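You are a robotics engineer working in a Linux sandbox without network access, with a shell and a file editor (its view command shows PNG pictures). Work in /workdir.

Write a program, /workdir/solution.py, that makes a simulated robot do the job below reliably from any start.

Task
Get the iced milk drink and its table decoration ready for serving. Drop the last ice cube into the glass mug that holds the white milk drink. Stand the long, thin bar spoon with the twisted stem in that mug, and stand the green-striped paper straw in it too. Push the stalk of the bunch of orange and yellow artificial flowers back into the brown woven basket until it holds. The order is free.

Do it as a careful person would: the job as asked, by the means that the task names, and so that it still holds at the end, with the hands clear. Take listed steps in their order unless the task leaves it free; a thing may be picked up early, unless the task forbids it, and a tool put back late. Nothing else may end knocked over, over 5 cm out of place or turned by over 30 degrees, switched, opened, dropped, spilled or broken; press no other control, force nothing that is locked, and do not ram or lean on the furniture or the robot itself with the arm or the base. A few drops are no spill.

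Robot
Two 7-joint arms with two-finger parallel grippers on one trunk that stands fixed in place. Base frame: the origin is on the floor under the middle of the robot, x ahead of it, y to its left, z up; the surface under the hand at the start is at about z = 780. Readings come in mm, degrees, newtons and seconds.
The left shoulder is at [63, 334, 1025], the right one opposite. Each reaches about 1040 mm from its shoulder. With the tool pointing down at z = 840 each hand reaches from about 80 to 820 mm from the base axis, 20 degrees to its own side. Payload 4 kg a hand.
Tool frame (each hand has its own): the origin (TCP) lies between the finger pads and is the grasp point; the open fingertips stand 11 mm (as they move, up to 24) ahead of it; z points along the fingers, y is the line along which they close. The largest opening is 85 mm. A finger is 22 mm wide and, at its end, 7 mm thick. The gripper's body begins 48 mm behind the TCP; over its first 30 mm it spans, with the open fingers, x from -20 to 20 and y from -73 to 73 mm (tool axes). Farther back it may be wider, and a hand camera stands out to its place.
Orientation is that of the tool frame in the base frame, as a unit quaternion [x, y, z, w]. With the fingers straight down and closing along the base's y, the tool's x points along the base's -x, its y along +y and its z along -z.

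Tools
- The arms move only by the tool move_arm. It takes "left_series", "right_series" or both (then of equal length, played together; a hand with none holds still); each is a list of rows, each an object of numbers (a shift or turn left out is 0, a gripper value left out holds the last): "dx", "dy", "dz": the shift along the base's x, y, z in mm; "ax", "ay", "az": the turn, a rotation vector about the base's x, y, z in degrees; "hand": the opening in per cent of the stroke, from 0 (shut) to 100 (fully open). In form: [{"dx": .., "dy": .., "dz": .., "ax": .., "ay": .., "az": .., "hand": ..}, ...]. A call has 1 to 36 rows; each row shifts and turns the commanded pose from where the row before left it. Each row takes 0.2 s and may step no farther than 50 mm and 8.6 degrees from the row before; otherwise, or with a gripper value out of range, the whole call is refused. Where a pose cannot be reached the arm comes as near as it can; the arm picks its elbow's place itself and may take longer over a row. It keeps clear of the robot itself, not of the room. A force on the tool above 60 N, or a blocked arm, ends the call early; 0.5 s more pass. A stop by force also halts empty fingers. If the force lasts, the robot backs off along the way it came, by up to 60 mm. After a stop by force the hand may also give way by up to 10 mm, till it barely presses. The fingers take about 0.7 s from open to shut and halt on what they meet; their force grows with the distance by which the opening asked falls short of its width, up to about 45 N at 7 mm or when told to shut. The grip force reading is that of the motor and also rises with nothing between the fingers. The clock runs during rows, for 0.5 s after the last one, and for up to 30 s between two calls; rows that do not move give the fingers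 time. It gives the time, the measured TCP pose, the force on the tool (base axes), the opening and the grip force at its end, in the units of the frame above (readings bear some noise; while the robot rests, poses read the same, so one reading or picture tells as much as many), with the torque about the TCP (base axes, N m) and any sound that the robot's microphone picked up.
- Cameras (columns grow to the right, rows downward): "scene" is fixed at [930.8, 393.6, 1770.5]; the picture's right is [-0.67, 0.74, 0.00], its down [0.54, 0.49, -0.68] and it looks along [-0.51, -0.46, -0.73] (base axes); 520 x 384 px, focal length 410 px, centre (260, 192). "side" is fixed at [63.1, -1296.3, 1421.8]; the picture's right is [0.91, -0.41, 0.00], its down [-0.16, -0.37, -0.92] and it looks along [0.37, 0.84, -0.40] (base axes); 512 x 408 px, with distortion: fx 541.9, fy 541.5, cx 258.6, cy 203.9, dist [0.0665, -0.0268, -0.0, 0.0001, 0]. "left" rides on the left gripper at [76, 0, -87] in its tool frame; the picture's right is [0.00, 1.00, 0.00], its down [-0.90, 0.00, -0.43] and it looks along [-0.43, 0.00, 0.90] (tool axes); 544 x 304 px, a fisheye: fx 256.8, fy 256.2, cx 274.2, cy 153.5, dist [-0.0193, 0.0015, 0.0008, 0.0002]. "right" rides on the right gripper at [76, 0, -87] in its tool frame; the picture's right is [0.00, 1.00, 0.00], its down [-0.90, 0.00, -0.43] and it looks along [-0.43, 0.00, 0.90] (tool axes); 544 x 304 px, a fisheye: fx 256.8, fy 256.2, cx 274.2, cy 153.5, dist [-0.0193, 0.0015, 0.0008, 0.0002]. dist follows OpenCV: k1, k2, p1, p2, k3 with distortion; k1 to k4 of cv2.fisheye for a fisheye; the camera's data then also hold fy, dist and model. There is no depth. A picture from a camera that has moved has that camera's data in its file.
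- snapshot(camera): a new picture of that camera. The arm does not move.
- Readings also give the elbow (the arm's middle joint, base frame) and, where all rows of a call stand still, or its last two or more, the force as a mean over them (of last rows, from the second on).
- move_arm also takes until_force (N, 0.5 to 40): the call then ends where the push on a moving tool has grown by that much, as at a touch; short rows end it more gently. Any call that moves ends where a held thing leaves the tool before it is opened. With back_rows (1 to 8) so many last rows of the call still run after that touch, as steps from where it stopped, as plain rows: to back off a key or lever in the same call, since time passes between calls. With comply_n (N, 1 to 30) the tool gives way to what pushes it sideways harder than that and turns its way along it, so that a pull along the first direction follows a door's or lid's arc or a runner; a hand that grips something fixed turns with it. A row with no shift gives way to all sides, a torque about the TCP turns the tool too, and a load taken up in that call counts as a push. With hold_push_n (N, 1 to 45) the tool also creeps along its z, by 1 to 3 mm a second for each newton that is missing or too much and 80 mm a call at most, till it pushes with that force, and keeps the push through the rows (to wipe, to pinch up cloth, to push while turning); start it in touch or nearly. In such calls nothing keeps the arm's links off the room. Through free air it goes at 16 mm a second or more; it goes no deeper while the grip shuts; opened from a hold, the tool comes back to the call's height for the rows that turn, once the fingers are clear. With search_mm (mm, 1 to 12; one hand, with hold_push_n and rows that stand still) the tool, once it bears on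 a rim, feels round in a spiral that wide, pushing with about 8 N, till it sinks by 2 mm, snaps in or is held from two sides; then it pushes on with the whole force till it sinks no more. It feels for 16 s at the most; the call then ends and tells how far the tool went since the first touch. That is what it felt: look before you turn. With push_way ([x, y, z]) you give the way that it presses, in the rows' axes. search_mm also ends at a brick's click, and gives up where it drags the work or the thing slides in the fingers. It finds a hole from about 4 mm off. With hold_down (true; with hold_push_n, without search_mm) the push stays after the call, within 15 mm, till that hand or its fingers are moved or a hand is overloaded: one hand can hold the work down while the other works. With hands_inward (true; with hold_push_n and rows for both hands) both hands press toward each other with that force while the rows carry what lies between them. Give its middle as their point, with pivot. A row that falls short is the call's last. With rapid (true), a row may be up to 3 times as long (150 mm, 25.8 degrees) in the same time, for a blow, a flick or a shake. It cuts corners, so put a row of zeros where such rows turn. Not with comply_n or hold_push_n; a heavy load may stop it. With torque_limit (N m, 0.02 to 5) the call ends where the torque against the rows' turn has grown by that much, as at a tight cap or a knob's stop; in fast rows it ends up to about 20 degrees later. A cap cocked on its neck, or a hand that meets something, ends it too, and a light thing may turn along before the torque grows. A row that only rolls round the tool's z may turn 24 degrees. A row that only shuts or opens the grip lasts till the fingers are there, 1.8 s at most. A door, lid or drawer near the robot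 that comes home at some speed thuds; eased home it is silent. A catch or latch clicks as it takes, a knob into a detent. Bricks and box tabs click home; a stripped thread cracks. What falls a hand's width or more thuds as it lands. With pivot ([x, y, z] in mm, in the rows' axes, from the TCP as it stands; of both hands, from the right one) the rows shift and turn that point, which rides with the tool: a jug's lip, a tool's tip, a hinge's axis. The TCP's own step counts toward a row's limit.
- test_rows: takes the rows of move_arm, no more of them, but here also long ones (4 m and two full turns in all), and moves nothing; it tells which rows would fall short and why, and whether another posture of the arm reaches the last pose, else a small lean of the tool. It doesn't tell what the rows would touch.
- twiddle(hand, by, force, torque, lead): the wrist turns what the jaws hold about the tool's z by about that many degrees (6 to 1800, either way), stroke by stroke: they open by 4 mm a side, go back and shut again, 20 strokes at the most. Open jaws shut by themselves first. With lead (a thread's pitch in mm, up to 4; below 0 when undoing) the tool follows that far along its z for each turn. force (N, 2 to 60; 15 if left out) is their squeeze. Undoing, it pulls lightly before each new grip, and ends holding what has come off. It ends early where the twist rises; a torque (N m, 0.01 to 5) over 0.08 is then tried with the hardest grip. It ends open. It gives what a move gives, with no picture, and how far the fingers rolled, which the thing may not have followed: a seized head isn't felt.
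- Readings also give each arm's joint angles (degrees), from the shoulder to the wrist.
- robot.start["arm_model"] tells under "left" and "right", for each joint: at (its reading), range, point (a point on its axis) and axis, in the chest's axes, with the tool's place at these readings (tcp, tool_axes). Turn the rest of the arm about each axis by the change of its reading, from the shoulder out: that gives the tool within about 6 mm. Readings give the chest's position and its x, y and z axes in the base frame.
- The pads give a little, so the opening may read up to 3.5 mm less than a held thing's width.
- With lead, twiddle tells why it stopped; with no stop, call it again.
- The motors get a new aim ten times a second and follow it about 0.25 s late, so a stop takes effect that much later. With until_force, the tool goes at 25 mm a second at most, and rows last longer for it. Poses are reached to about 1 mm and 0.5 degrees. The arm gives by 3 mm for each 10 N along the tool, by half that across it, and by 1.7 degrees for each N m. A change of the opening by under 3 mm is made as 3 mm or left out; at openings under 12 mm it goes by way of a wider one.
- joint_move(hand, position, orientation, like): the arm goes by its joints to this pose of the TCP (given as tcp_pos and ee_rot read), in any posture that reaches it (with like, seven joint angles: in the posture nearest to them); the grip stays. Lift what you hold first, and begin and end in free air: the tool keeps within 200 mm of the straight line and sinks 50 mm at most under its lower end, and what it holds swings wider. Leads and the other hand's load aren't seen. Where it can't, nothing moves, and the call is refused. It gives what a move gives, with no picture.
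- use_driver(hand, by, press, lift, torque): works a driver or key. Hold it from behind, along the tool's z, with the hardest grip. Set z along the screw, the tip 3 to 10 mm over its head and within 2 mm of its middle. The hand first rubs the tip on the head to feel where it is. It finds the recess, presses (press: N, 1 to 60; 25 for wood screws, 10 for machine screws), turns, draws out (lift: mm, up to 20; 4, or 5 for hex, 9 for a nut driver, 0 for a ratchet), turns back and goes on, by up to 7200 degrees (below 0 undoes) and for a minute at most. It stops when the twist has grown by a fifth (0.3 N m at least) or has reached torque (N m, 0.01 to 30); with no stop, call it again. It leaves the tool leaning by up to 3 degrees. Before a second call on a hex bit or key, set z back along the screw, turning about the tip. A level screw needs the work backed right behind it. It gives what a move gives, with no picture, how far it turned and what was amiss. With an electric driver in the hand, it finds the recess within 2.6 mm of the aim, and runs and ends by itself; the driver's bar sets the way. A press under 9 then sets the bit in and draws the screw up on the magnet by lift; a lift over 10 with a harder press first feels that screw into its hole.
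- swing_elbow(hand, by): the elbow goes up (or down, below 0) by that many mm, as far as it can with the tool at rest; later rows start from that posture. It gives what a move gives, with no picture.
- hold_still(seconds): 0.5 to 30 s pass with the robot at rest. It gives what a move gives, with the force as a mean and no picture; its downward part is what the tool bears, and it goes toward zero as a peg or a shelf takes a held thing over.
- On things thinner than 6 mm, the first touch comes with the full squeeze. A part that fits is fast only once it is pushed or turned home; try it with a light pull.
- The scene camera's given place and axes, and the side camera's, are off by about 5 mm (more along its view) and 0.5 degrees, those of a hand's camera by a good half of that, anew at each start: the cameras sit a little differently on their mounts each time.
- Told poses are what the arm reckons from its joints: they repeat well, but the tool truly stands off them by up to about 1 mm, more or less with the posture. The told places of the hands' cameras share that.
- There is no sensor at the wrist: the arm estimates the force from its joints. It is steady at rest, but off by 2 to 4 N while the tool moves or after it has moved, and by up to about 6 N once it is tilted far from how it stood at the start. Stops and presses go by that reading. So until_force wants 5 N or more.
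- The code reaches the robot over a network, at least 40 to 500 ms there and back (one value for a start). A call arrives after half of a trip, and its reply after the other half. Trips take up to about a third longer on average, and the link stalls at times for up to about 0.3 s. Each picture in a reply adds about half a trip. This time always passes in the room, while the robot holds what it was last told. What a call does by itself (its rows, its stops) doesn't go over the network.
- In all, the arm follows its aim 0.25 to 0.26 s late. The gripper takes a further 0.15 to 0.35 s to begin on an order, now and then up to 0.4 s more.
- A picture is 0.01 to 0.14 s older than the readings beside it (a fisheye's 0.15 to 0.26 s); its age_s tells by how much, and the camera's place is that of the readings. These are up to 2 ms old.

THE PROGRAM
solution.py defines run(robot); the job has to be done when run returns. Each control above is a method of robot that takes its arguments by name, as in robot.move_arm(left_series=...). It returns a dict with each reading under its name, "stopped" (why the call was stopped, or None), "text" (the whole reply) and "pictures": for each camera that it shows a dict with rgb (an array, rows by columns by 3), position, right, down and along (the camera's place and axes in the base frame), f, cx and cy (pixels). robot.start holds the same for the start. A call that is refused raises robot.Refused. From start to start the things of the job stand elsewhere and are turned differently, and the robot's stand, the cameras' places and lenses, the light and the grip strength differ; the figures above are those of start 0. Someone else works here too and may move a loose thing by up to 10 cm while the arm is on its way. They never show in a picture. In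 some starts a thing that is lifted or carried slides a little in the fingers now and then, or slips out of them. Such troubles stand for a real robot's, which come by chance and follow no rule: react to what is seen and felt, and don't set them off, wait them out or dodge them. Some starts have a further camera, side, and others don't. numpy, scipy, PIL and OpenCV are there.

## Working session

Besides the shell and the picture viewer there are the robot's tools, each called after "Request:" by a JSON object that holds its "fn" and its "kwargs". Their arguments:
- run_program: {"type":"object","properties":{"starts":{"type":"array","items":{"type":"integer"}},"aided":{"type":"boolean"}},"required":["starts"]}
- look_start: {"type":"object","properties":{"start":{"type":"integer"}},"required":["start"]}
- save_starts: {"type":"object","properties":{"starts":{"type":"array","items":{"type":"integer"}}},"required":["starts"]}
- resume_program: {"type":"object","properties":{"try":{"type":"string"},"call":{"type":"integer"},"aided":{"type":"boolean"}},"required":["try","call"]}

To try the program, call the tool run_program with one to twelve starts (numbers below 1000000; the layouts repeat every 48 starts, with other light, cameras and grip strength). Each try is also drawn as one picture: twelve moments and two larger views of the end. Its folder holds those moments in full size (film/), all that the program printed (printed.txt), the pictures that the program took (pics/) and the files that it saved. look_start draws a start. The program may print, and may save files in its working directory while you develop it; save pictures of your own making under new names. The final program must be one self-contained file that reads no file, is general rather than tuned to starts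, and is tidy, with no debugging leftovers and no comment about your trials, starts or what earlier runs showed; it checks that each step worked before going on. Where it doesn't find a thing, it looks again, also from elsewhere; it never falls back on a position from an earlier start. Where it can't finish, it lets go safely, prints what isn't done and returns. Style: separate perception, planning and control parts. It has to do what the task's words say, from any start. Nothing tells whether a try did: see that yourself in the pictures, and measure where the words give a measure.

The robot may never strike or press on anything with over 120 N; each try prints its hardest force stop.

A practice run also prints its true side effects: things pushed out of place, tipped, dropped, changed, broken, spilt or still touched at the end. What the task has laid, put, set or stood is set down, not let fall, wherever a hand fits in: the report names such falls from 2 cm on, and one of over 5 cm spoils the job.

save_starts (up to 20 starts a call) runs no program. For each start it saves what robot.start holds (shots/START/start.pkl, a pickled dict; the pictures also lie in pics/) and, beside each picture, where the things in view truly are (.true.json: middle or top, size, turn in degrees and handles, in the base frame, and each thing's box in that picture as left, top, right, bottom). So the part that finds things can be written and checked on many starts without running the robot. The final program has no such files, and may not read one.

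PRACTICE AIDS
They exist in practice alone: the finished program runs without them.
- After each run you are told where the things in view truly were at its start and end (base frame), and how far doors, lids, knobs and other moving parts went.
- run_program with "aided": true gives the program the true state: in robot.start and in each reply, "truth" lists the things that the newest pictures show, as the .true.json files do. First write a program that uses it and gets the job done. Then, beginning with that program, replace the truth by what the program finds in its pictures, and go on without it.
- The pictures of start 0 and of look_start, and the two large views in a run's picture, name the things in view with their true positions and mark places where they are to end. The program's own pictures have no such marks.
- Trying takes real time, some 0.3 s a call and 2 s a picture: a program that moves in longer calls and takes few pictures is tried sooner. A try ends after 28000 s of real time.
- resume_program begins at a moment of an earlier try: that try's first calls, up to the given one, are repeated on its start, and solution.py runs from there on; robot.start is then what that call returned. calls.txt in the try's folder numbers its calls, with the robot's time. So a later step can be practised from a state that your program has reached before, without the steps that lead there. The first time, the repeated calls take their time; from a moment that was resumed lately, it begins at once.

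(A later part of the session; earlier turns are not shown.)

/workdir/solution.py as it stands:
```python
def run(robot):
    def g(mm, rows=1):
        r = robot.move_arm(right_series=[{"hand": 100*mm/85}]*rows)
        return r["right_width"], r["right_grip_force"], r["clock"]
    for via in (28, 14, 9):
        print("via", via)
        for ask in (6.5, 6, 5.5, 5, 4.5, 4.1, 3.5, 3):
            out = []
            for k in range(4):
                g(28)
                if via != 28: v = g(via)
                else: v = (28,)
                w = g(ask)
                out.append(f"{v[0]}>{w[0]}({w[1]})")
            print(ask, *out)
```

View /workdir/tmp/m.png

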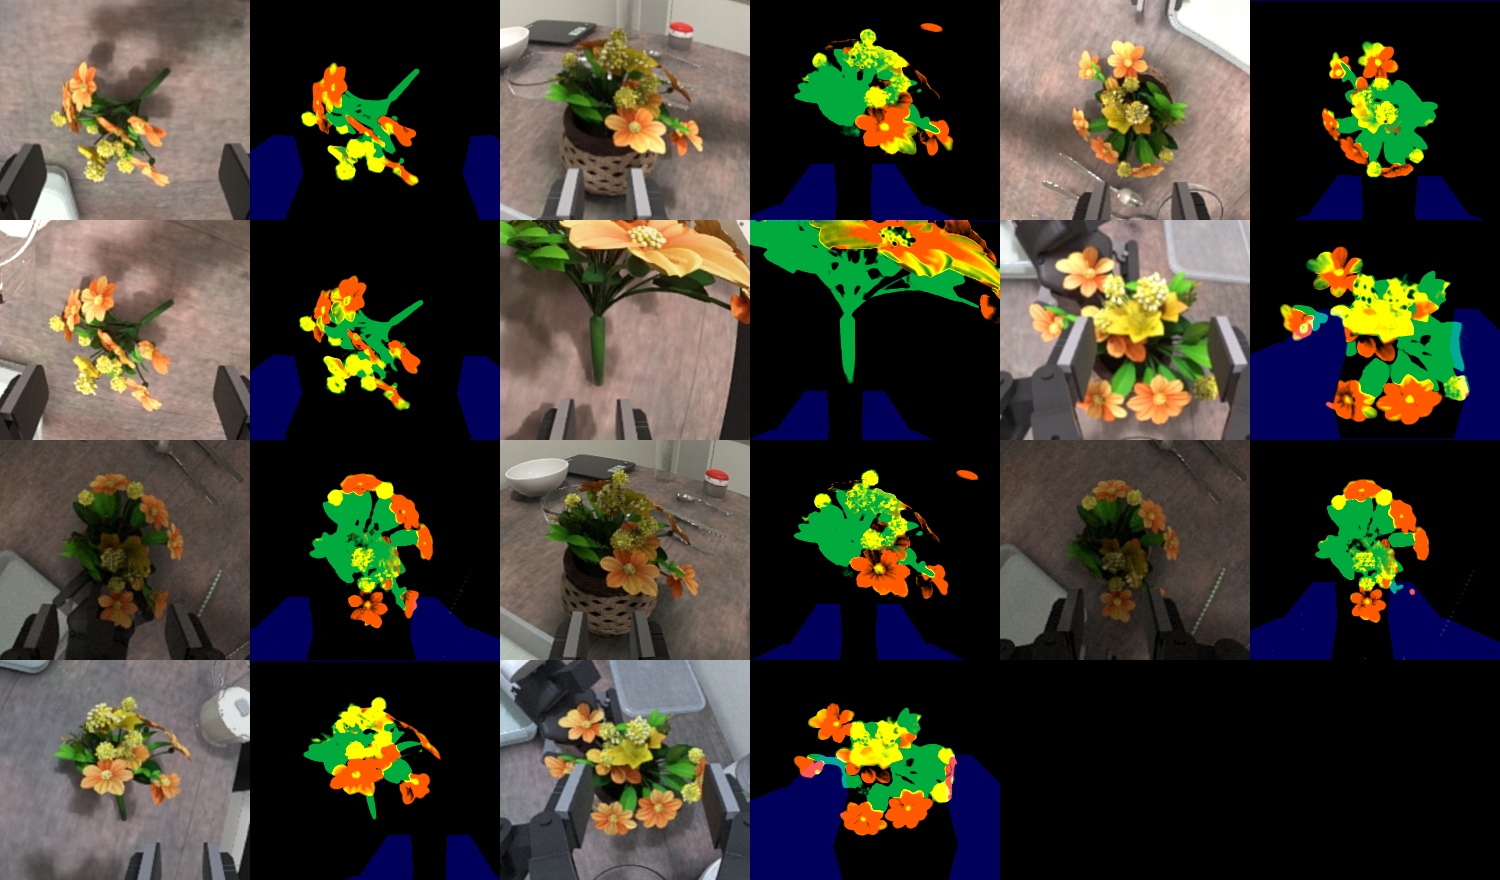

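```bash
cd /workdir && ls -la . src dev tmp | head -120 && wc -l src/*.py dev/*.py && cat dev/b.sh
```

```text
.:
total 40
drwxr-xr-x  9 agent agent 4096 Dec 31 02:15 .
drwxr-xr-x 22 root  root  4096 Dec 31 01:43 ..
drwxr-xr-x  2 agent agent 4096 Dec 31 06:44 dev
drwxr-xr-x  2 agent agent 4096 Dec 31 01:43 pics
drwxr-xr-x 69 agent agent 4096 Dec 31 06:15 runs
drwxr-xr-x 50 agent agent 4096 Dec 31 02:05 shots
-rw-r--r--  1 agent agent  539 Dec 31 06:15 solution.py
drwxr-xr-x  2 agent agent 4096 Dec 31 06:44 src
drwxr-xr-x  3 agent agent 4096 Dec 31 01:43 start0
drwxr-xr-x  2 agent agent 4096 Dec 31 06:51 tmp

dev:
total 212
drwxr-xr-x 2 agent agent 4096 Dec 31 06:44 .
drwxr-xr-x 9 agent agent 4096 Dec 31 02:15 ..
-rwxr-xr-x 1 agent agent  206 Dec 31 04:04 b.sh
-rw-r--r-- 1 agent agent 3349 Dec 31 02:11 base0.py
-rw-r--r-- 1 agent agent 2078 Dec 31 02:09 cam.py
-rw-r--r-- 1 agent agent 4365 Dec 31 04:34 devtools.py
-rw-r--r-- 1 agent agent 1353 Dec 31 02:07 e1.py
-rw-r--r-- 1 agent agent 1313 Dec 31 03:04 e10.py
-rw-r--r-- 1 agent agent 1521 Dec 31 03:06 e11.py
-rw-r--r-- 1 agent agent  661 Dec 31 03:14 e12.py
-rw-r--r-- 1 agent agent 1952 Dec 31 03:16 e13.py
-rw-r--r-- 1 agent agent 1440 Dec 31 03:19 e14.py
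-rw-r--r-- 1 agent agent 1265 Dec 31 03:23 e15.py
-rw-r--r-- 1 agent agent 1393 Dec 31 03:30 e16.py
-rw-r--r-- 1 agent agent 3171 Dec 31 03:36 e17.py
-rw-r--r-- 1 agent agent  897 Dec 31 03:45 e18.py
-rw-r--r-- 1 agent agent  695 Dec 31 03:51 e19.py
-rw-r--r-- 1 agent agent 1629 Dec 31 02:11 e2.py
-rw-r--r-- 1 agent agent 1705 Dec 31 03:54 e20.py
-rw-r--r-- 1 agent agent  900 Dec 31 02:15 e3.py
-rw-r--r-- 1 agent agent  940 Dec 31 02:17 e4.py
-rw-r--r-- 1 agent agent 1391 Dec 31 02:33 e5.py
-rw-r--r-- 1 agent agent  925 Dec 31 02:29 e6.py
-rw-r--r-- 1 agent agent 1265 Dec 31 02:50 e7.py
-rw-r--r-- 1 agent agent 1797 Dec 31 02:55 e8.py
-rw-r--r-- 1 agent agent  914 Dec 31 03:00 e9.py
-rw-r--r-- 1 agent agent 2070 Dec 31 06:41 ev.py
-rw-r--r-- 1 agent agent  111 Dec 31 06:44 evall.sh
-rw-r--r-- 1 agent agent 1617 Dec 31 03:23 fl.py
-rw-r--r-- 1 agent agent 1535 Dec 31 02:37 hull.py
-rw-r--r-- 1 agent agent 1546 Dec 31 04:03 hull2.py
-rw-r--r-- 1 agent agent 1930 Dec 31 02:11 kin.py
-rw-r--r-- 1 agent agent  857 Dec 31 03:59 lay.py
-rw-r--r-- 1 agent agent 1324 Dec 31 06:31 load.py
-rw-r--r-- 1 agent agent 2584 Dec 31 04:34 mock.py
-rw-r--r-- 1 agent agent  194 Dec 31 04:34 mockall.sh
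-rw-r--r-- 1 agent agent  748 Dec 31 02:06 mont.py
-rw-r--r-- 1 agent agent  515 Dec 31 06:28 scan.py
-rw-r--r-- 1 agent agent  660 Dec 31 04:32 showlog.py
-rw-r--r-- 1 agent agent  624 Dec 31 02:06 summ.py
-rw-r--r-- 1 agent agent  987 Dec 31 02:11 t1.py
-rw-r--r-- 1 agent agent 1747 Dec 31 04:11 t10.py
-rw-r--r-- 1 agent agent 1132 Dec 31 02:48 t2.py
-rw-r--r-- 1 agent agent  775 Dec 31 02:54 t3.py
-rw-r--r-- 1 agent agent  812 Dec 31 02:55 t4.py
-rw-r--r-- 1 agent agent  386 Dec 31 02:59 t5.py
-rw-r--r-- 1 agent agent  701 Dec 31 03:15 t6.py
-rw-r--r-- 1 agent agent  688 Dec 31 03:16 t7.py
-rw-r--r-- 1 agent agent  272 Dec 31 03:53 t8.py
-rw-r--r-- 1 agent agent  559 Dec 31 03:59 t9.py
-rw-r--r-- 1 agent agent  612 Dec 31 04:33 tr.py
-rw-r--r-- 1 agent agent 1280 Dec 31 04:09 why.py

src:
total 84
drwxr-xr-x 2 agent agent  4096 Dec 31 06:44 .
drwxr-xr-x 9 agent agent  4096 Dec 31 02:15 ..
-rw-r--r-- 1 agent agent  4311 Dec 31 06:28 a_head.py
-rw-r--r-- 1 agent agent  8553 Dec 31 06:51 b_see.py
-rw-r--r-- 1 agent agent 11474 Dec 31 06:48 b_t.py
-rw-r--r-- 1 agent agent   288 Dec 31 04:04 b_z.py
-rw-r--r-- 1 agent agent 11757 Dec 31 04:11 c_plan.py
-rw-r--r-- 1 agent agent  7095 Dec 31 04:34 c_task.py
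-rw-r--r-- 1 agent agent  5205 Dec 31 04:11 d_control.py
-rw-r--r-- 1 agent agent 11779 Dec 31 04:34 e_job.py

tmp:
total 7868
drwxr-xr-x 2 agent agent    4096 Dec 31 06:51 .
drwxr-xr-x 9 agent agent    4096 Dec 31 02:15 ..
-rw-r--r-- 1 agent agent     278 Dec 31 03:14 F.pkl
-rw-r--r-- 1 agent agent      86 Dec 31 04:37 a.txt
-rw-r--r-- 1 agent agent      96 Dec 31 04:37 b.txt
-rw-r--r-- 1 agent agent     868 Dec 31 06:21 c1.py
-rw-r--r-- 1 agent agent     461 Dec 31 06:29 c10.py
-rw-r--r-- 1 agent agent    1095 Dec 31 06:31 c11.py
-rw-r--r-- 1 agent agent    1392 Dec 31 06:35 c12.py
-rw-r--r-- 1 agent agent     747 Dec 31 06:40 c13.py
-rw-r--r-- 1 agent agent     593 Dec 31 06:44 c14.py
-rw-r--r-- 1 agent agent     625 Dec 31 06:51 c15.py
-rw-r--r-- 1 agent agent     195 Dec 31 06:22 c2.py
-rw-r--r-- 1 agent agent     842 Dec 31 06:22 c3.py
-rw-r--r-- 1 agent agent     491 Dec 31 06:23 c4.py
-rw-r--r-- 1 agent agent     560 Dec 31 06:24 c5.py
-rw-r--r-- 1 agent agent     715 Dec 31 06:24 c6.py
-rw-r--r-- 1 agent agent     654 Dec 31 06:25 c7.py
-rw-r--r-- 1 agent agent     515 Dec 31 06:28 c8.py
-rw-r--r-- 1 agent agent     483 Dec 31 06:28 c9.py
-rw-r--r-- 1 agent agent  743264 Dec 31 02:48 hull.npy
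-rw-r--r-- 1 agent agent 2232964 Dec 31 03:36 log.pkl
-rw-r--r-- 1 agent agent 1109604 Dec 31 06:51 m.png
-rw-r--r-- 1 agent agent  972010 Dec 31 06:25 m1.png
-rw-r--r-- 1 agent agent 2845967 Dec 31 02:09 m2.png
-rw-r--r-- 1 agent agent    2637 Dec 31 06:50 o1
-rw-r--r-- 1 agent agent     888 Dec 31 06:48 o2
-rw-r--r-- 1 agent agent   46639 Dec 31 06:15 sol_047.py
-rw-r--r-- 1 agent agent       0 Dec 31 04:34 trace.txt
-rw-r--r-- 1 agent agent       1 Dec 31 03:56 variant
   135 src/a_head.py
   193 src/b_see.py
   218 src/b_t.py
     5 src/b_z.py
   242 src/c_plan.py
   144 src/c_task.py
   116 src/d_control.py
   260 src/e_job.py
    76 dev/base0.py
    39 dev/cam.py
    74 dev/devtools.py
    24 dev/e1.py
    23 dev/e10.py
    29 dev/e11.py
    12 dev/e12.py
    28 dev/e13.py
    25 dev/e14.py
    20 dev/e15.py
    27 dev/e16.py
    40 dev/e17.py
    16 dev/e18.py
    13 dev/e19.py
    26 dev/e2.py
    27 dev/e20.py
    14 dev/e3.py
    20 dev/e4.py
    26 dev/e5.py
    24 dev/e6.py
    30 dev/e7.py
    33 dev/e8.py
    20 dev/e9.py
    27 dev/ev.py
    25 dev/fl.py
    27 dev/hull.py
    22 dev/hull2.py
    35 dev/kin.py
    13 dev/lay.py
    24 dev/load.py
    36 dev/mock.py
    14 dev/mont.py
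    13 dev/scan.py
    13 dev/showlog.py
    14 dev/summ.py
    16 dev/t1.py
    29 dev/t10.py
    25 dev/t2.py
    14 dev/t3.py
    18 dev/t4.py
     8 dev/t5.py
    12 dev/t6.py
    13 dev/t7.py
     7 dev/t8.py
     8 dev/t9.py
    13 dev/tr.py
    19 dev/why.py
  2424 total
#!/bin/bash
# dev/b.sh aided | dev | final
cd /workdir
case $1 in
 aided) (cat src/*.py dev/devtools.py; echo; echo "find=true_find") > solution.py;;
 dev) cat src/*.py dev/devtools.py > solution.py;;
esac
```

```bash
cd /workdir && cat src/a_head.py src/b_see.py
```

```text
"""Serve the iced milk drink: ice cube, straw and bar spoon into the mug, flowers into the basket.

Lengths are in mm, angles in degrees, forces in N; places are in the robot's base frame.
The file has four parts: geometry, perception, planning and control, followed by the job itself.
"""
import itertools
import math
from dataclasses import dataclass, field
from functools import cached_property

import cv2
import numpy as np
from scipy import ndimage, optimize
from scipy.spatial.transform import Rotation

TABLE = 780.0
UP = np.array([0.0, 0.0, 1.0])
NOTHING = np.zeros((0, 4))
HANDS = ("left", "right")
CAMERA_AT = np.array([76.0, 0.0, -87.0])
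CAMERA_PITCH = 25.5

ICE_SIDE, ICE_HEIGHT = 25.0, 22.0
BOWL_RADIUS, BOWL_RIM, BOWL_FLOOR = 65.0, TABLE + 36, TABLE + 5
MUG_RADIUS, MUG_RIM, MUG_FLOOR = 44.0, TABLE + 132, TABLE + 11
MILK_RADIUS, MILK_LEVEL = 36.5, TABLE + 65
BASKET_RADIUS, BASKET_RIM, FOAM_LEVEL, HOLE_RADIUS = 42.0, TABLE + 93, TABLE + 62, 5.0
STICK_LENGTH, STICK_LEVEL = {"straw": 197.0, "spoon": 290.0}, TABLE + 3
STALK_RADIUS, STALK_LENGTH = 4.25, 50.0


class Trouble(Exception):
    """A step did not work out; the message says what was seen or felt."""


class Unreachable(Trouble):
    """An arm cannot get to any of the poses offered to it."""


def other_hand(hand):
    return HANDS[1 - HANDS.index(hand)]


# ======================================================================================
# Geometry
# ======================================================================================

def unit(v):
    v = np.asarray(v, float)
    return v / np.linalg.norm(v, axis=-1, keepdims=True)


def norm(v):
    return np.linalg.norm(v, axis=-1)


def heading(azimuth, rise=0.0):
    """Unit vector with this compass direction and this angle above the horizontal."""
    a, e = math.radians(azimuth), math.radians(rise)
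    return np.array([math.cos(a) * math.cos(e), math.sin(a) * math.cos(e), math.sin(e)])


def azimuth_of(v):
    return math.degrees(math.atan2(v[1], v[0]))


def angle_between(a, b):
    return math.degrees(math.acos(np.clip(unit(a) @ unit(b), -1, 1)))


def at_height(p, z):
    return np.array([p[0], p[1], z])


def turn(axis, degrees):
    return Rotation.from_rotvec(unit(axis) * degrees, degrees=True).as_matrix()


def swing(a, b):
    """The least rotation that takes direction a to direction b."""
    return Rotation.align_vectors([b], [a])[0].as_matrix()


def frame(z, x):
    """Rotation matrix with this z axis, and its x axis as near to x as it can be."""
    z, x = unit(z), np.asarray(x, float)
    x = unit(x - z * (x @ z))
    return np.column_stack([x, np.cross(z, x), z])


@dataclass
class Pose:
    p: np.ndarray
    R: np.ndarray = field(default_factory=lambda: np.eye(3))

    @staticmethod
    def placing(local, point, R):
        """The pose with orientation R that puts a point given in tool axes at a place in the room."""
        return Pose(np.asarray(point, float) - R @ np.asarray(local, float), R)

    @staticmethod
    def looking(eye, target, top):
        """The pose that puts the hand camera at eye, aimed at target, the picture's top toward top."""
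        return Pose.placing(CAMERA_AT, eye, frame(target - eye, top) @ turn([0, 1, 0], CAMERA_PITCH))

    def to_room(self, local):
        return np.asarray(local, float) @ self.R.T + self.p

    def to_tool(self, point):
        return (np.asarray(point, float) - self.p) @ self.R

    def __mul__(self, local):
        return Pose(self.to_room(local.p), self.R @ local.R)

    def inverse(self):
        return Pose(-self.p @ self.R, self.R.T)

    @property
    def z(self):
        return self.R[:, 2]

    def shifted(self, by):
        return Pose(self.p + by, self.R)

    def turned(self, R, about):
        return Pose(about + R @ (self.p - about), R @ self.R)

    def steps_to(self, goal, shift, angle):
        """Evenly spaced poses after this one up to goal, no farther apart than shift and angle."""
        vector = Rotation.from_matrix(goal.R @ self.R.T).as_rotvec()
        count = max(1, math.ceil(norm(goal.p - self.p) / shift), math.ceil(math.degrees(norm(vector)) / angle))
        return [Pose(self.p + (goal.p - self.p) * t, Rotation.from_rotvec(vector * t).as_matrix() @ self.R)
                for t in np.arange(1, count + 1) / count]


# ======================================================================================
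# Perception
# ======================================================================================

WORKTOP = np.array([[190.0, -680.0], [1030.0, 680.0]])


def blur(image, sigma):
    return cv2.GaussianBlur(np.asarray(image, np.float32), (0, 0), sigma)


def ramp(values, low, high):
    return np.clip((values - low) / (high - low), 0, 1).astype(np.float32)


@dataclass
class Mounting:
    """What has been learnt of a hand camera: its error on the mount (shift, rotation vector) and its colour cast."""
    error: np.ndarray = field(default_factory=lambda: np.zeros(6))
    cast: np.ndarray = field(default_factory=lambda: np.ones(3))


class View:
    """One picture of a hand camera, the geometry that goes with it, and maps of what its pixels look like."""

    FIELD = 1.03

    def __init__(self, picture, tool, opening, mounting):
        self.rgb, self.tool, self.opening, self.mounting = picture["rgb"], tool, opening, mounting
        self.focal = np.array([picture["f"], picture.get("fy", picture["f"])])
        self.centre = np.array([picture["cx"], picture["cy"]])
        self.lens = np.array(picture["dist"][:4], float)
        self.told = Pose(np.array(picture["position"], float), frame(picture["along"], picture["right"]))

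    @property
    def eye(self):
        error = self.mounting.error
        return self.told * Pose(error[:3], Rotation.from_rotvec(error[3:], degrees=True).as_matrix())

    def bent(self, angle):
        return 1 + angle ** 2 * np.polyval(self.lens[::-1], angle ** 2)

    def project(self, points):
        local = self.eye.to_tool(points)
        radius = np.hypot(local[..., 0], local[..., 1]) + 1e-9
        angle = np.minimum(np.arctan2(radius, local[..., 2]), 1.5)
        return local[..., :2] * (angle * self.bent(angle) / radius)[..., None] * self.focal + self.centre

    def rays(self, pixels):
        flat = (np.asarray(pixels, float) - self.centre) / self.focal
        angle = radius = norm(flat) + 1e-9
        for _ in range(4):
            angle = radius / self.bent(angle)
        return np.concatenate([flat * (np.sin(angle) / radius)[..., None], np.cos(angle)[..., None]], -1) @ self.eye.R.T

    def on_level(self, pixels, z):
        rays = self.rays(pixels)
        return self.eye.p + rays * (z - self.eye.p[2]) / rays[..., 2:]

    def sample(self, points, *maps):
        """How far each point is in plain view (0 to 1), followed by the values of the maps there."""
        pixels = self.project(points).astype(np.float32)
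        table = pixels.reshape(-1, pixels.shape[-2], 2)
        return [cv2.remap(image, table, None, cv2.INTER_LINEAR).reshape(pixels.shape[:-1] + image.shape[2:])
                for image in (self.clear,) + maps]

    @cached_property
    def clear(self):
        """1 where the room is seen, 0 on the fingers and outside the lens's circle."""
        rows, columns = np.indices(self.rgb.shape[:2])
        mask = (norm((np.dstack([columns, rows]) - self.centre) / self.focal) < self.FIELD).astype(np.uint8)
        side, tip = self.opening / 2, 24 - 13 * (self.opening / 85) ** 2
        pad = [(11, side - 1, tip + 2), (11, side + 9, tip + 2), (11, side - 1, -16), (14, side + 15, -12)]
        knuckle = [(14, side + 2, -12), (14, side + 17, -12), (18, side + 32, -34), (18, side / 3 + 66, -70),
                   (18, max(side - 14, 7), -55)]
        for part, sign in itertools.product((pad, knuckle), (1, -1)):
            corners = [(x * front, y * sign, z) for x, y, z in part for front in (1, -1)]
            outline = cv2.convexHull(self.project(self.tool.to_room(corners)).round().astype(np.int32))
            cv2.fillConvexPoly(mask, outline, 0)
        return cv2.erode(mask, np.ones((3, 3), np.uint8), borderValue=0).astype(np.float32)

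    @cached_property
    def colour(self):
        return (self.rgb / 255 / self.mounting.cast).astype(np.float32)

    @cached_property
    def light(self):
        """Logarithm of the brightness, to which shade and exposure only add a constant."""
        return np.log(self.rgb.mean(2, dtype=np.float32) / 255 + 0.04)

    @cached_property
    def dark(self):
        return -self.light

    def tint(self, *weights):
        colour = blur(self.colour, 0.7)
        return colour @ np.float32(weights) / (colour.mean(2) + 0.04)

    @cached_property
    def green(self):
        return self.tint(-0.5, 1, -0.5)

    @cached_property
    def gleam(self):
        """High on steel and on the straw's stripes of both colours, low on the reddish table."""
        return self.light + 3 * self.green

    @cached_property
    def blue(self):
        return self.tint(-0.5, -0.5, 1)

    @cached_property
    def warm(self):
        return self.tint(1, -0.5, -0.5)

    @cached_property
    def bloom(self):
        """1 on orange and yellow, else 0."""
        return ramp(-self.blue, 0.22, 0.42) * ramp(self.tint(1, -1, 0), -0.28, -0.12) * ramp(self.light - np.median(self.light), -0.7, -0.2)

    @cached_property
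    def orange(self):
        return self.bloom * ramp(self.tint(1, -1, 0), 0.05, 0.2)

    @cached_property
    def yellow(self):
        return self.bloom - self.orange

    @cached_property
    def leaf(self):
        return ramp(self.green, 0.1, 0.25) * (1 - self.bloom)


class Sheet:
    """A level grid of points, on which pictures are laid flat."""

    def __init__(self, low, high, pitch):
        self.low, self.pitch = np.asarray(low, float)[:2], pitch
        counts = np.ceil((np.asarray(high)[:2] - self.low) / pitch).astype(int) + 1
        self.xy = self.low + pitch * np.moveaxis(np.indices(counts), 0, -1)

    def at(self, z):
        return np.dstack([self.xy, np.full(self.xy.shape[:2], z)])


def calibrate(views):
    """Learns a camera's colour cast from the table, and its error on the mount from the table's grain,
    which has to lie in the same place in all views."""
    mounting, sheet, half, reach = views[0].mounting, Sheet(*WORKTOP, 2.0), 16, 7
    table = sheet.at(TABLE)
    flats, tints = [], []
    for view in views:
        seen, light, rgb = view.sample(table, view.light, view.rgb)
        seen = (seen > 0.99) & (norm(table - view.eye.p) < 1.5 * (view.eye.p[2] - TABLE))
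        grain = blur(light, 0.8) - blur(light, 4)
        flats.append((np.tanh(grain / 0.05), ndimage.minimum_filter(seen, 2 * (half + reach) + 1, mode="constant")))
        tints.append(np.log(rgb[seen] + 1.0) - np.log(rgb[seen] + 1.0).mean(1, keepdims=True))
    mounting.cast = np.exp(np.median(np.vstack(tints), 0))

    pairs = []
    for (a, (flat_a, seen_a)), (b, (flat_b, seen_b)) in itertools.combinations(zip(views, flats), 2):
        spots, shifts, weights = [], [], []
        for i, j in np.argwhere((seen_a & seen_b)[::12, ::12]) * 12:
            wide = half + reach
            match = cv2.matchTemplate(flat_b[i - wide:i + wide + 1, j - wide:j + wide + 1],
                                      flat_a[i - half:i + half + 1, j - half:j + half + 1], cv2.TM_CCOEFF_NORMED)
            u, v = np.unravel_index(match.argmax(), match.shape)
            if match[u, v] < 0.45 or max(abs(u - reach), abs(v - reach)) == reach:
                continue
            top = match[u - 1:u + 2, v - 1:v + 2]
            slope = np.array([top[2, 1] - top[0, 1], top[1, 2] - top[1, 0]]) / 2
            twist = (top[0, 2] + top[2, 0] - top[0, 0] - top[2, 2]) / 4
            bend = np.array([[-np.diff(top[:, 1], 2)[0], twist], [twist, -np.diff(top[1], 2)[0]]])
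            if np.linalg.eigvalsh(bend)[0] > 0.01:
                spots.append(table[i, j])
                shifts.append([*(sheet.pitch * (np.array([u, v]) - reach + np.linalg.solve(bend, slope))), 0])
                weights.append(np.linalg.cholesky(bend / (1.1 - match[u, v])))
        if spots:
            pairs.append((a, a.project(spots), b, b.project(np.add(spots, shifts)), np.array(weights)))

    def misfit(error):
        mounting.error = error
        apart = [np.einsum("ni,nij->nj", (a.on_level(in_a, TABLE) - b.on_level(in_b, TABLE))[:, :2], weights).ravel()
                 for a, in_a, b, in_b, weights in pairs]
        return np.concatenate(apart + [error / [5, 5, 5, 0.7, 0.7, 0.7]])

    for scale in (2.0, 0.3):
        mounting.error = optimize.least_squares(misfit, mounting.error, loss="cauchy", f_scale=scale).x
    calibrate.info = sum(len(p[1]) for p in pairs), np.median(np.abs(misfit(mounting.error)))  # DEV
    for view in views:
        view.__dict__.pop("clear", None)
```

```bash
cd /workdir && cat src/b_t.py src/b_z.py
```

```text
@dataclass
class Cue:
    """A trait by which a thing is known: on a map of the view, points on the thing outdo points beside it.
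    Both are stacks of point lists in the thing's own axes; the least of `on` is set against `rival` of `off`."""
    map: str
    on: np.ndarray
    off: np.ndarray = None
    scale: float = 0.1
    margin: float = 0.0
    rival: object = np.max

    def evidence(self, view, poses):
        """For each pose, the sum of evidence (-1 to 1 a point) and the share of the points that is in view."""
        stack = np.array(self.on if self.off is None else [*self.on, *self.off], float)
        points = stack.reshape(-1, 3) @ poses.R.transpose(0, 2, 1) + poses.p[:, None]
        seen, values = (a.reshape(-1, *stack.shape[:2]) for a in view.sample(points, getattr(view, self.map)))
        lead = values[:, :len(self.on)].min(1) - (0 if self.off is None else self.rival(values[:, len(self.on):], 1))
        lead = lead - self.margin
        seen = seen.min(1) / (1 + (norm(points.mean(1) - view.eye.p)[:, None] / 520) ** 6)
        return (seen * lead / (np.abs(lead) + self.scale)).mean(1), seen.mean(1)


def judge(views, cues, poses, doubt=0.12, strictness=7.0):
    """How well each of many poses fits the views, up to 1. The weakest cues count most, and what is hardly seen
    scores low."""
    evidence, seen = np.sum([[cue.evidence(view, poses) for cue in cues] for view in views], 0).transpose(1, 0, 2)
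    merits = (evidence + 0.25 * doubt) / (seen + doubt)
    return -np.log(np.exp(-strictness * merits).mean(0)) / strictness * (seen / (seen + doubt)).mean(0)


def varied(pose, changes):
    """Many poses: this one shifted and turned about its origin by each row of changes."""
    turns = Rotation.from_rotvec(changes[:, 3:], degrees=True).as_matrix()
    return Pose(pose.p + changes[:, :3], turns @ pose.R)


def refine(score, pose, spread, rounds=9, count=160):
    """The best score near a pose, and the pose that has it. Each row of spread is a way in which it may vary."""
    random, spread = np.random.default_rng(0), np.asarray(spread, float)
    mean, cover = np.zeros(len(spread)), np.eye(len(spread))
    for _ in range(rounds):
        draws = random.multivariate_normal(mean, cover, count)
        draws[0] = mean
        best = draws[np.argsort(-score(varied(pose, draws @ spread)))[:count // 8]]
        cover = 0.25 * cover + 0.75 * np.atleast_2d(np.cov(best.T))
        mean = best.mean(0)
    found = varied(pose, mean[None] @ spread)
    return score(found)[0], Pose(found.p[0], found.R[0])


def sliding(shift, angle=0):
    """The ways in which a thing varies that stays on its level."""
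    return np.diag([shift, shift, 0, 0, 0, angle])[[0, 1, 5] if angle else [0, 1]]


def peaks(image, size, count):
    """Indices of the highest local maxima."""
    spots = np.argwhere((image == ndimage.maximum_filter(image, size)) & (image > 0))
    return spots[np.argsort(-image[tuple(spots.T)])[:count]]


def region(near, reach):
    """The corners of the part of the table that is searched."""
    return WORKTOP if near is None else np.clip([near.p[:2] - reach, near.p[:2] + reach], *WORKTOP)


def likely_spots(views, cues, z, near, count=6):
    """Places on a level at which rough cues fit best."""
    points = Sheet(*region(near, 130), 5.0).at(z)
    batches = np.array_split(points.reshape(-1, 3), 1 + points.size // 9000)
    scores = np.concatenate([judge(views, cues, Pose(p, np.eye(3)[None])) for p in batches])
    return [points[i, j] for i, j in peaks(scores.reshape(points.shape[:2]), 9, count)]


def scan(views, cues, spot, reach, yaws=(0,)):
    """The pose that fits best of a lattice around a spot."""
    steps = np.arange(-reach, reach + 1, 3.0)
    poses = varied(Pose(spot), np.array([(x, y, 0, 0, 0, yaw) for x in steps for y in steps for yaw in yaws]))
    best = judge(views, cues, poses).argmax()
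    return Pose(poses.p[best], poses.R[best])


def best_fit(views, cues, guesses, spread, least):
    """The best of the refined guesses, if it scores at least so much."""
    fits = [refine(lambda poses: judge(views, cues, poses), guess, spread) for guess in guesses]
    score, pose = max(fits, key=lambda fit: fit[0], default=(-1, None))
    best_fit.fits = sorted(fits, key=lambda fit: -fit[0])  # DEV
    return pose if score >= least else None


def ring(radius, z=0.0, count=32):
    angles = np.linspace(0, 2 * np.pi, count, endpoint=False)
    return np.column_stack([radius * np.cos(angles), radius * np.sin(angles), np.full(count, z)])


def find_mug(views, near):
    """The mug is a bright disc of milk below a thin bright ring of glass."""
    depth = MILK_LEVEL - MUG_RIM
    rough = [Cue("light", [ring(MILK_RADIUS - 6, depth, 12)], [ring(MILK_RADIUS + 6, depth, 12)], 0.25)]
    cues = [Cue("light", [ring(MILK_RADIUS - gap, depth)], [ring(MILK_RADIUS + gap, z) for z in (depth, MUG_FLOOR - MUG_RIM)],
                0.15, rival=np.min) for gap in (2, 5)]
    cues += [Cue("light", [ring(MUG_RADIUS)], [ring(MUG_RADIUS - 4), ring(MUG_RADIUS + 4)], 0.06, rival=np.mean)]
    guesses = [scan(views, cues, spot, 12) for spot in likely_spots(views, rough, MUG_RIM, near)]
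    return best_fit(views, cues, guesses, sliding(1.5), 0.3)


def hole_cues():
    return [Cue("dark", [ring(HOLE_RADIUS - gap, 0, 16)], [ring(HOLE_RADIUS + gap, 0, 16)], 0.15) for gap in (1.5, 4)]


def find_basket(views, near):
    """The basket is a reddish brown rim above green foam with a black hole in its middle."""
    top = BASKET_RIM - FOAM_LEVEL
    rough = [Cue("green", [ring(16, 0, 12)], None, 0.08, 0.05),
             Cue("warm", [ring(BASKET_RADIUS, top, 12)], [ring(16, 0, 12)], 0.15, 0.1),
             Cue("blue", [ring(16, 0, 12), ring(BASKET_RADIUS, top, 12)], None, 0.1, -0.3)]
    cues = rough + hole_cues() + [Cue("dark", [ring(BASKET_RADIUS, top)], [ring(BASKET_RADIUS + 22, top)], 0.2)]
    guesses = [scan(views, cues, spot, 27) for spot in likely_spots(views, rough, FOAM_LEVEL, near)]
    return best_fit(views, cues, guesses, sliding(1.5), 0.3)


def find_bowl(views, ice):
    """The glass bowl is a thin dark ring around the cube."""
    cues = [Cue("dark", [ring(BOWL_RADIUS, 0, 48)], [ring(BOWL_RADIUS + gap, 0, 48) for gap in (-4, 4)], 0.06,
                rival=np.mean)]
    return best_fit(views, cues, [scan(views, cues, at_height(ice.p, BOWL_RIM), 54)], sliding(1.5), 0.22)


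def square(side, z):
    edge = np.column_stack([np.full(5, side / 2), np.linspace(-8, 8, 5), np.full(5, z)])
    return np.vstack([edge @ turn(UP, angle) for angle in range(0, 360, 90)])


def ice_cues():
    ends = (ICE_HEIGHT / 2 - 1, 1 - ICE_HEIGHT / 2)
    cues = [Cue(name, [square(ICE_SIDE - 2 * gap, z) for z in ends], [square(ICE_SIDE + 2 * gap, z) for z in ends],
                scale, rival=np.min)
            for name, gap, scale in (("light", 1.8, 0.15), ("light", 4, 0.15), ("blue", 4, 0.04))]
    return cues + [Cue("blue", [ring(6, 5, 12)], None, 0.02, 0.07)]


def find_ice(views, near):
    """The cube is a pale, bluish box."""
    rough = [Cue(name, [ring(7, 0, 8)], [ring(26, 0, 8)], scale) for name, scale in (("light", 0.15), ("blue", 0.08))]
    guesses = [scan(views, ice_cues(), spot, 9, range(0, 90, 15))
               for spot in likely_spots(views, rough, BOWL_FLOOR + ICE_HEIGHT / 2, near, 8)]
    return best_fit(views, ice_cues(), guesses, sliding(1.5, 7), 0.42)


def lines_on_table(views, name, length, near, count=30):
    """Middles and directions of the best thin ridges of a map that lie on the table and are so long."""
    sheet = Sheet(*region(near, 300), 1.5)
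    points, total, weight = sheet.at(STICK_LEVEL), 0, 0.1
    for view in views:
        seen, values = view.sample(points, getattr(view, name))
        seen = cv2.erode(seen, np.ones((7, 7))) / (1 + (norm(points - view.eye.p) / 520) ** 6)
        total, weight = total + seen * (values - blur(values * seen, 25) / (blur(seen, 25) + 1e-6)), weight + seen
    image, side = (total / weight).astype(np.float32), int(norm(points.shape[:2]))
    lines = []
    for angle in np.arange(0, 180, 1.5):
        axes = turn(UP, angle)[:2, :2]
        corner = np.array(image.shape) / 2 - axes @ [side / 2, side / 2]
        turned = cv2.warpAffine(image, np.column_stack([axes[::-1, ::-1], corner[::-1]]), (side, side),
                                flags=cv2.INTER_LINEAR | cv2.WARP_INVERSE_MAP)
        turned = cv2.blur(turned, (1, 21))
        ridge = turned - np.maximum(np.roll(turned, 4, 1), np.roll(turned, -4, 1))
        ridge = cv2.blur(ridge / (np.abs(ridge) + 0.06), (1, int(length / sheet.pitch)))
        for _ in range(3):
            _, value, _, (j, i) = cv2.minMaxLoc(ridge)
            lines.append((value, at_height(sheet.low + sheet.pitch * (corner + axes @ [i, j]), STICK_LEVEL), heading(angle)))
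            ridge[max(0, i - 100):i + 100, max(0, j - 8):j + 8] = 0
    kept = []; lines_on_table.all = lines  # DEV
    for _, middle, way in sorted(lines, key=lambda line: -line[0]):
        if all(norm(np.cross(middle - m, w)) > 12 or norm(middle - m) > length or abs(way @ w) < 0.97 for m, w in kept):
            kept.append((middle, way))
    return kept[:count]


def along(low, high, aside=0.0, count=36):
    return np.column_stack([np.zeros(count), np.full(count, aside), np.linspace(low, high, count)])


def oval(middle, length, width, grown):
    points = ring(1, 0, 20)
    return np.column_stack([points[:, 2], points[:, 1] * (width / 2 + grown), middle + points[:, 0] * (length / 2 + grown)])


def stick_cues(name):
    """The straw is a bright green line that ends; the spoon is a glinting grey line between a bowl and a disc."""
    length = STICK_LENGTH[name]
    if name == "straw":
        ends = [np.vstack([along(gap, gap * 3, 0, 4), along(length - gap, length - gap * 3, 0, 4)]) for gap in (2, -2)]
        sides = [along(4, length - 4, aside) for aside in (-6, 6)]
        return [Cue("green", [along(4, length - 4)], sides, 0.04, 0.04),
                Cue("gleam", [along(4, length - 4, aside) for aside in (-1, 1)], sides, 0.3),
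                Cue("gleam", ends[:1], ends[1:], 0.5)]
    cues = [Cue("gleam", [along(start, start + 75, 0, 24)], [along(start, start + 75, aside, 24)], 0.1)
            for start in (43, 118, 193) for aside in (-5, 5)]
    cues += [Cue("green", [along(50, 250, 9)], [along(50 + ahead, 250 + ahead, aside) for ahead in (0, 4, 8) for aside in (-1.5, 1.5)],
                 0.02, -0.095)]
    return cues + [Cue("green", [oval(*shape, -gap)], [oval(*shape, gap)], 0.02)
                   for shape in ((20, 38, 24), (length - 8, 17, 16)) for gap in (2.5, 4.5)]


def find_stick(name, views, near):
    length, cues = STICK_LENGTH[name], stick_cues(name)
    centre = None if near is None else Pose(near.to_room([0, 0, length / 2]))
    steps, guesses = np.arange(-90, 91, 3.0)[:, None] - length / 2, []
    for middle, way in lines_on_table(views, *(("green", 180) if name == "straw" else ("gleam", 220)), centre):
        for ahead in (way, -way):
            if near is None or ahead @ near.z > -0.9:
                feet, R = middle + ahead * steps, frame(ahead, UP)
                scores = judge(views, cues, Pose(feet, R[None]))
                guesses.append((scores.max(), Pose(feet[scores.argmax()], R)))
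    guesses = [pose for _, pose in sorted(guesses, key=lambda guess: -guess[0])[:5]]
    return best_fit(views, cues, guesses + ([] if near is None else [near]), sliding(2, 0.7), 0.27)


BLOOMS = np.array([[17.3, -9.3, 139.5, 11], [-42, 38, 126, 11], [-52, -9, 109, 9], [-20, -36, 111, 8], [43, -13, 117, 9], [12, 10, 121, 15],
                   [66, -20, 103, 19], [84, 24, 84, 16], [22, 69, 87, 18], [-18, 56, 105, 20], [-60, 24, 110, 19]], float)
CROWN = BLOOMS[0, :3]
```

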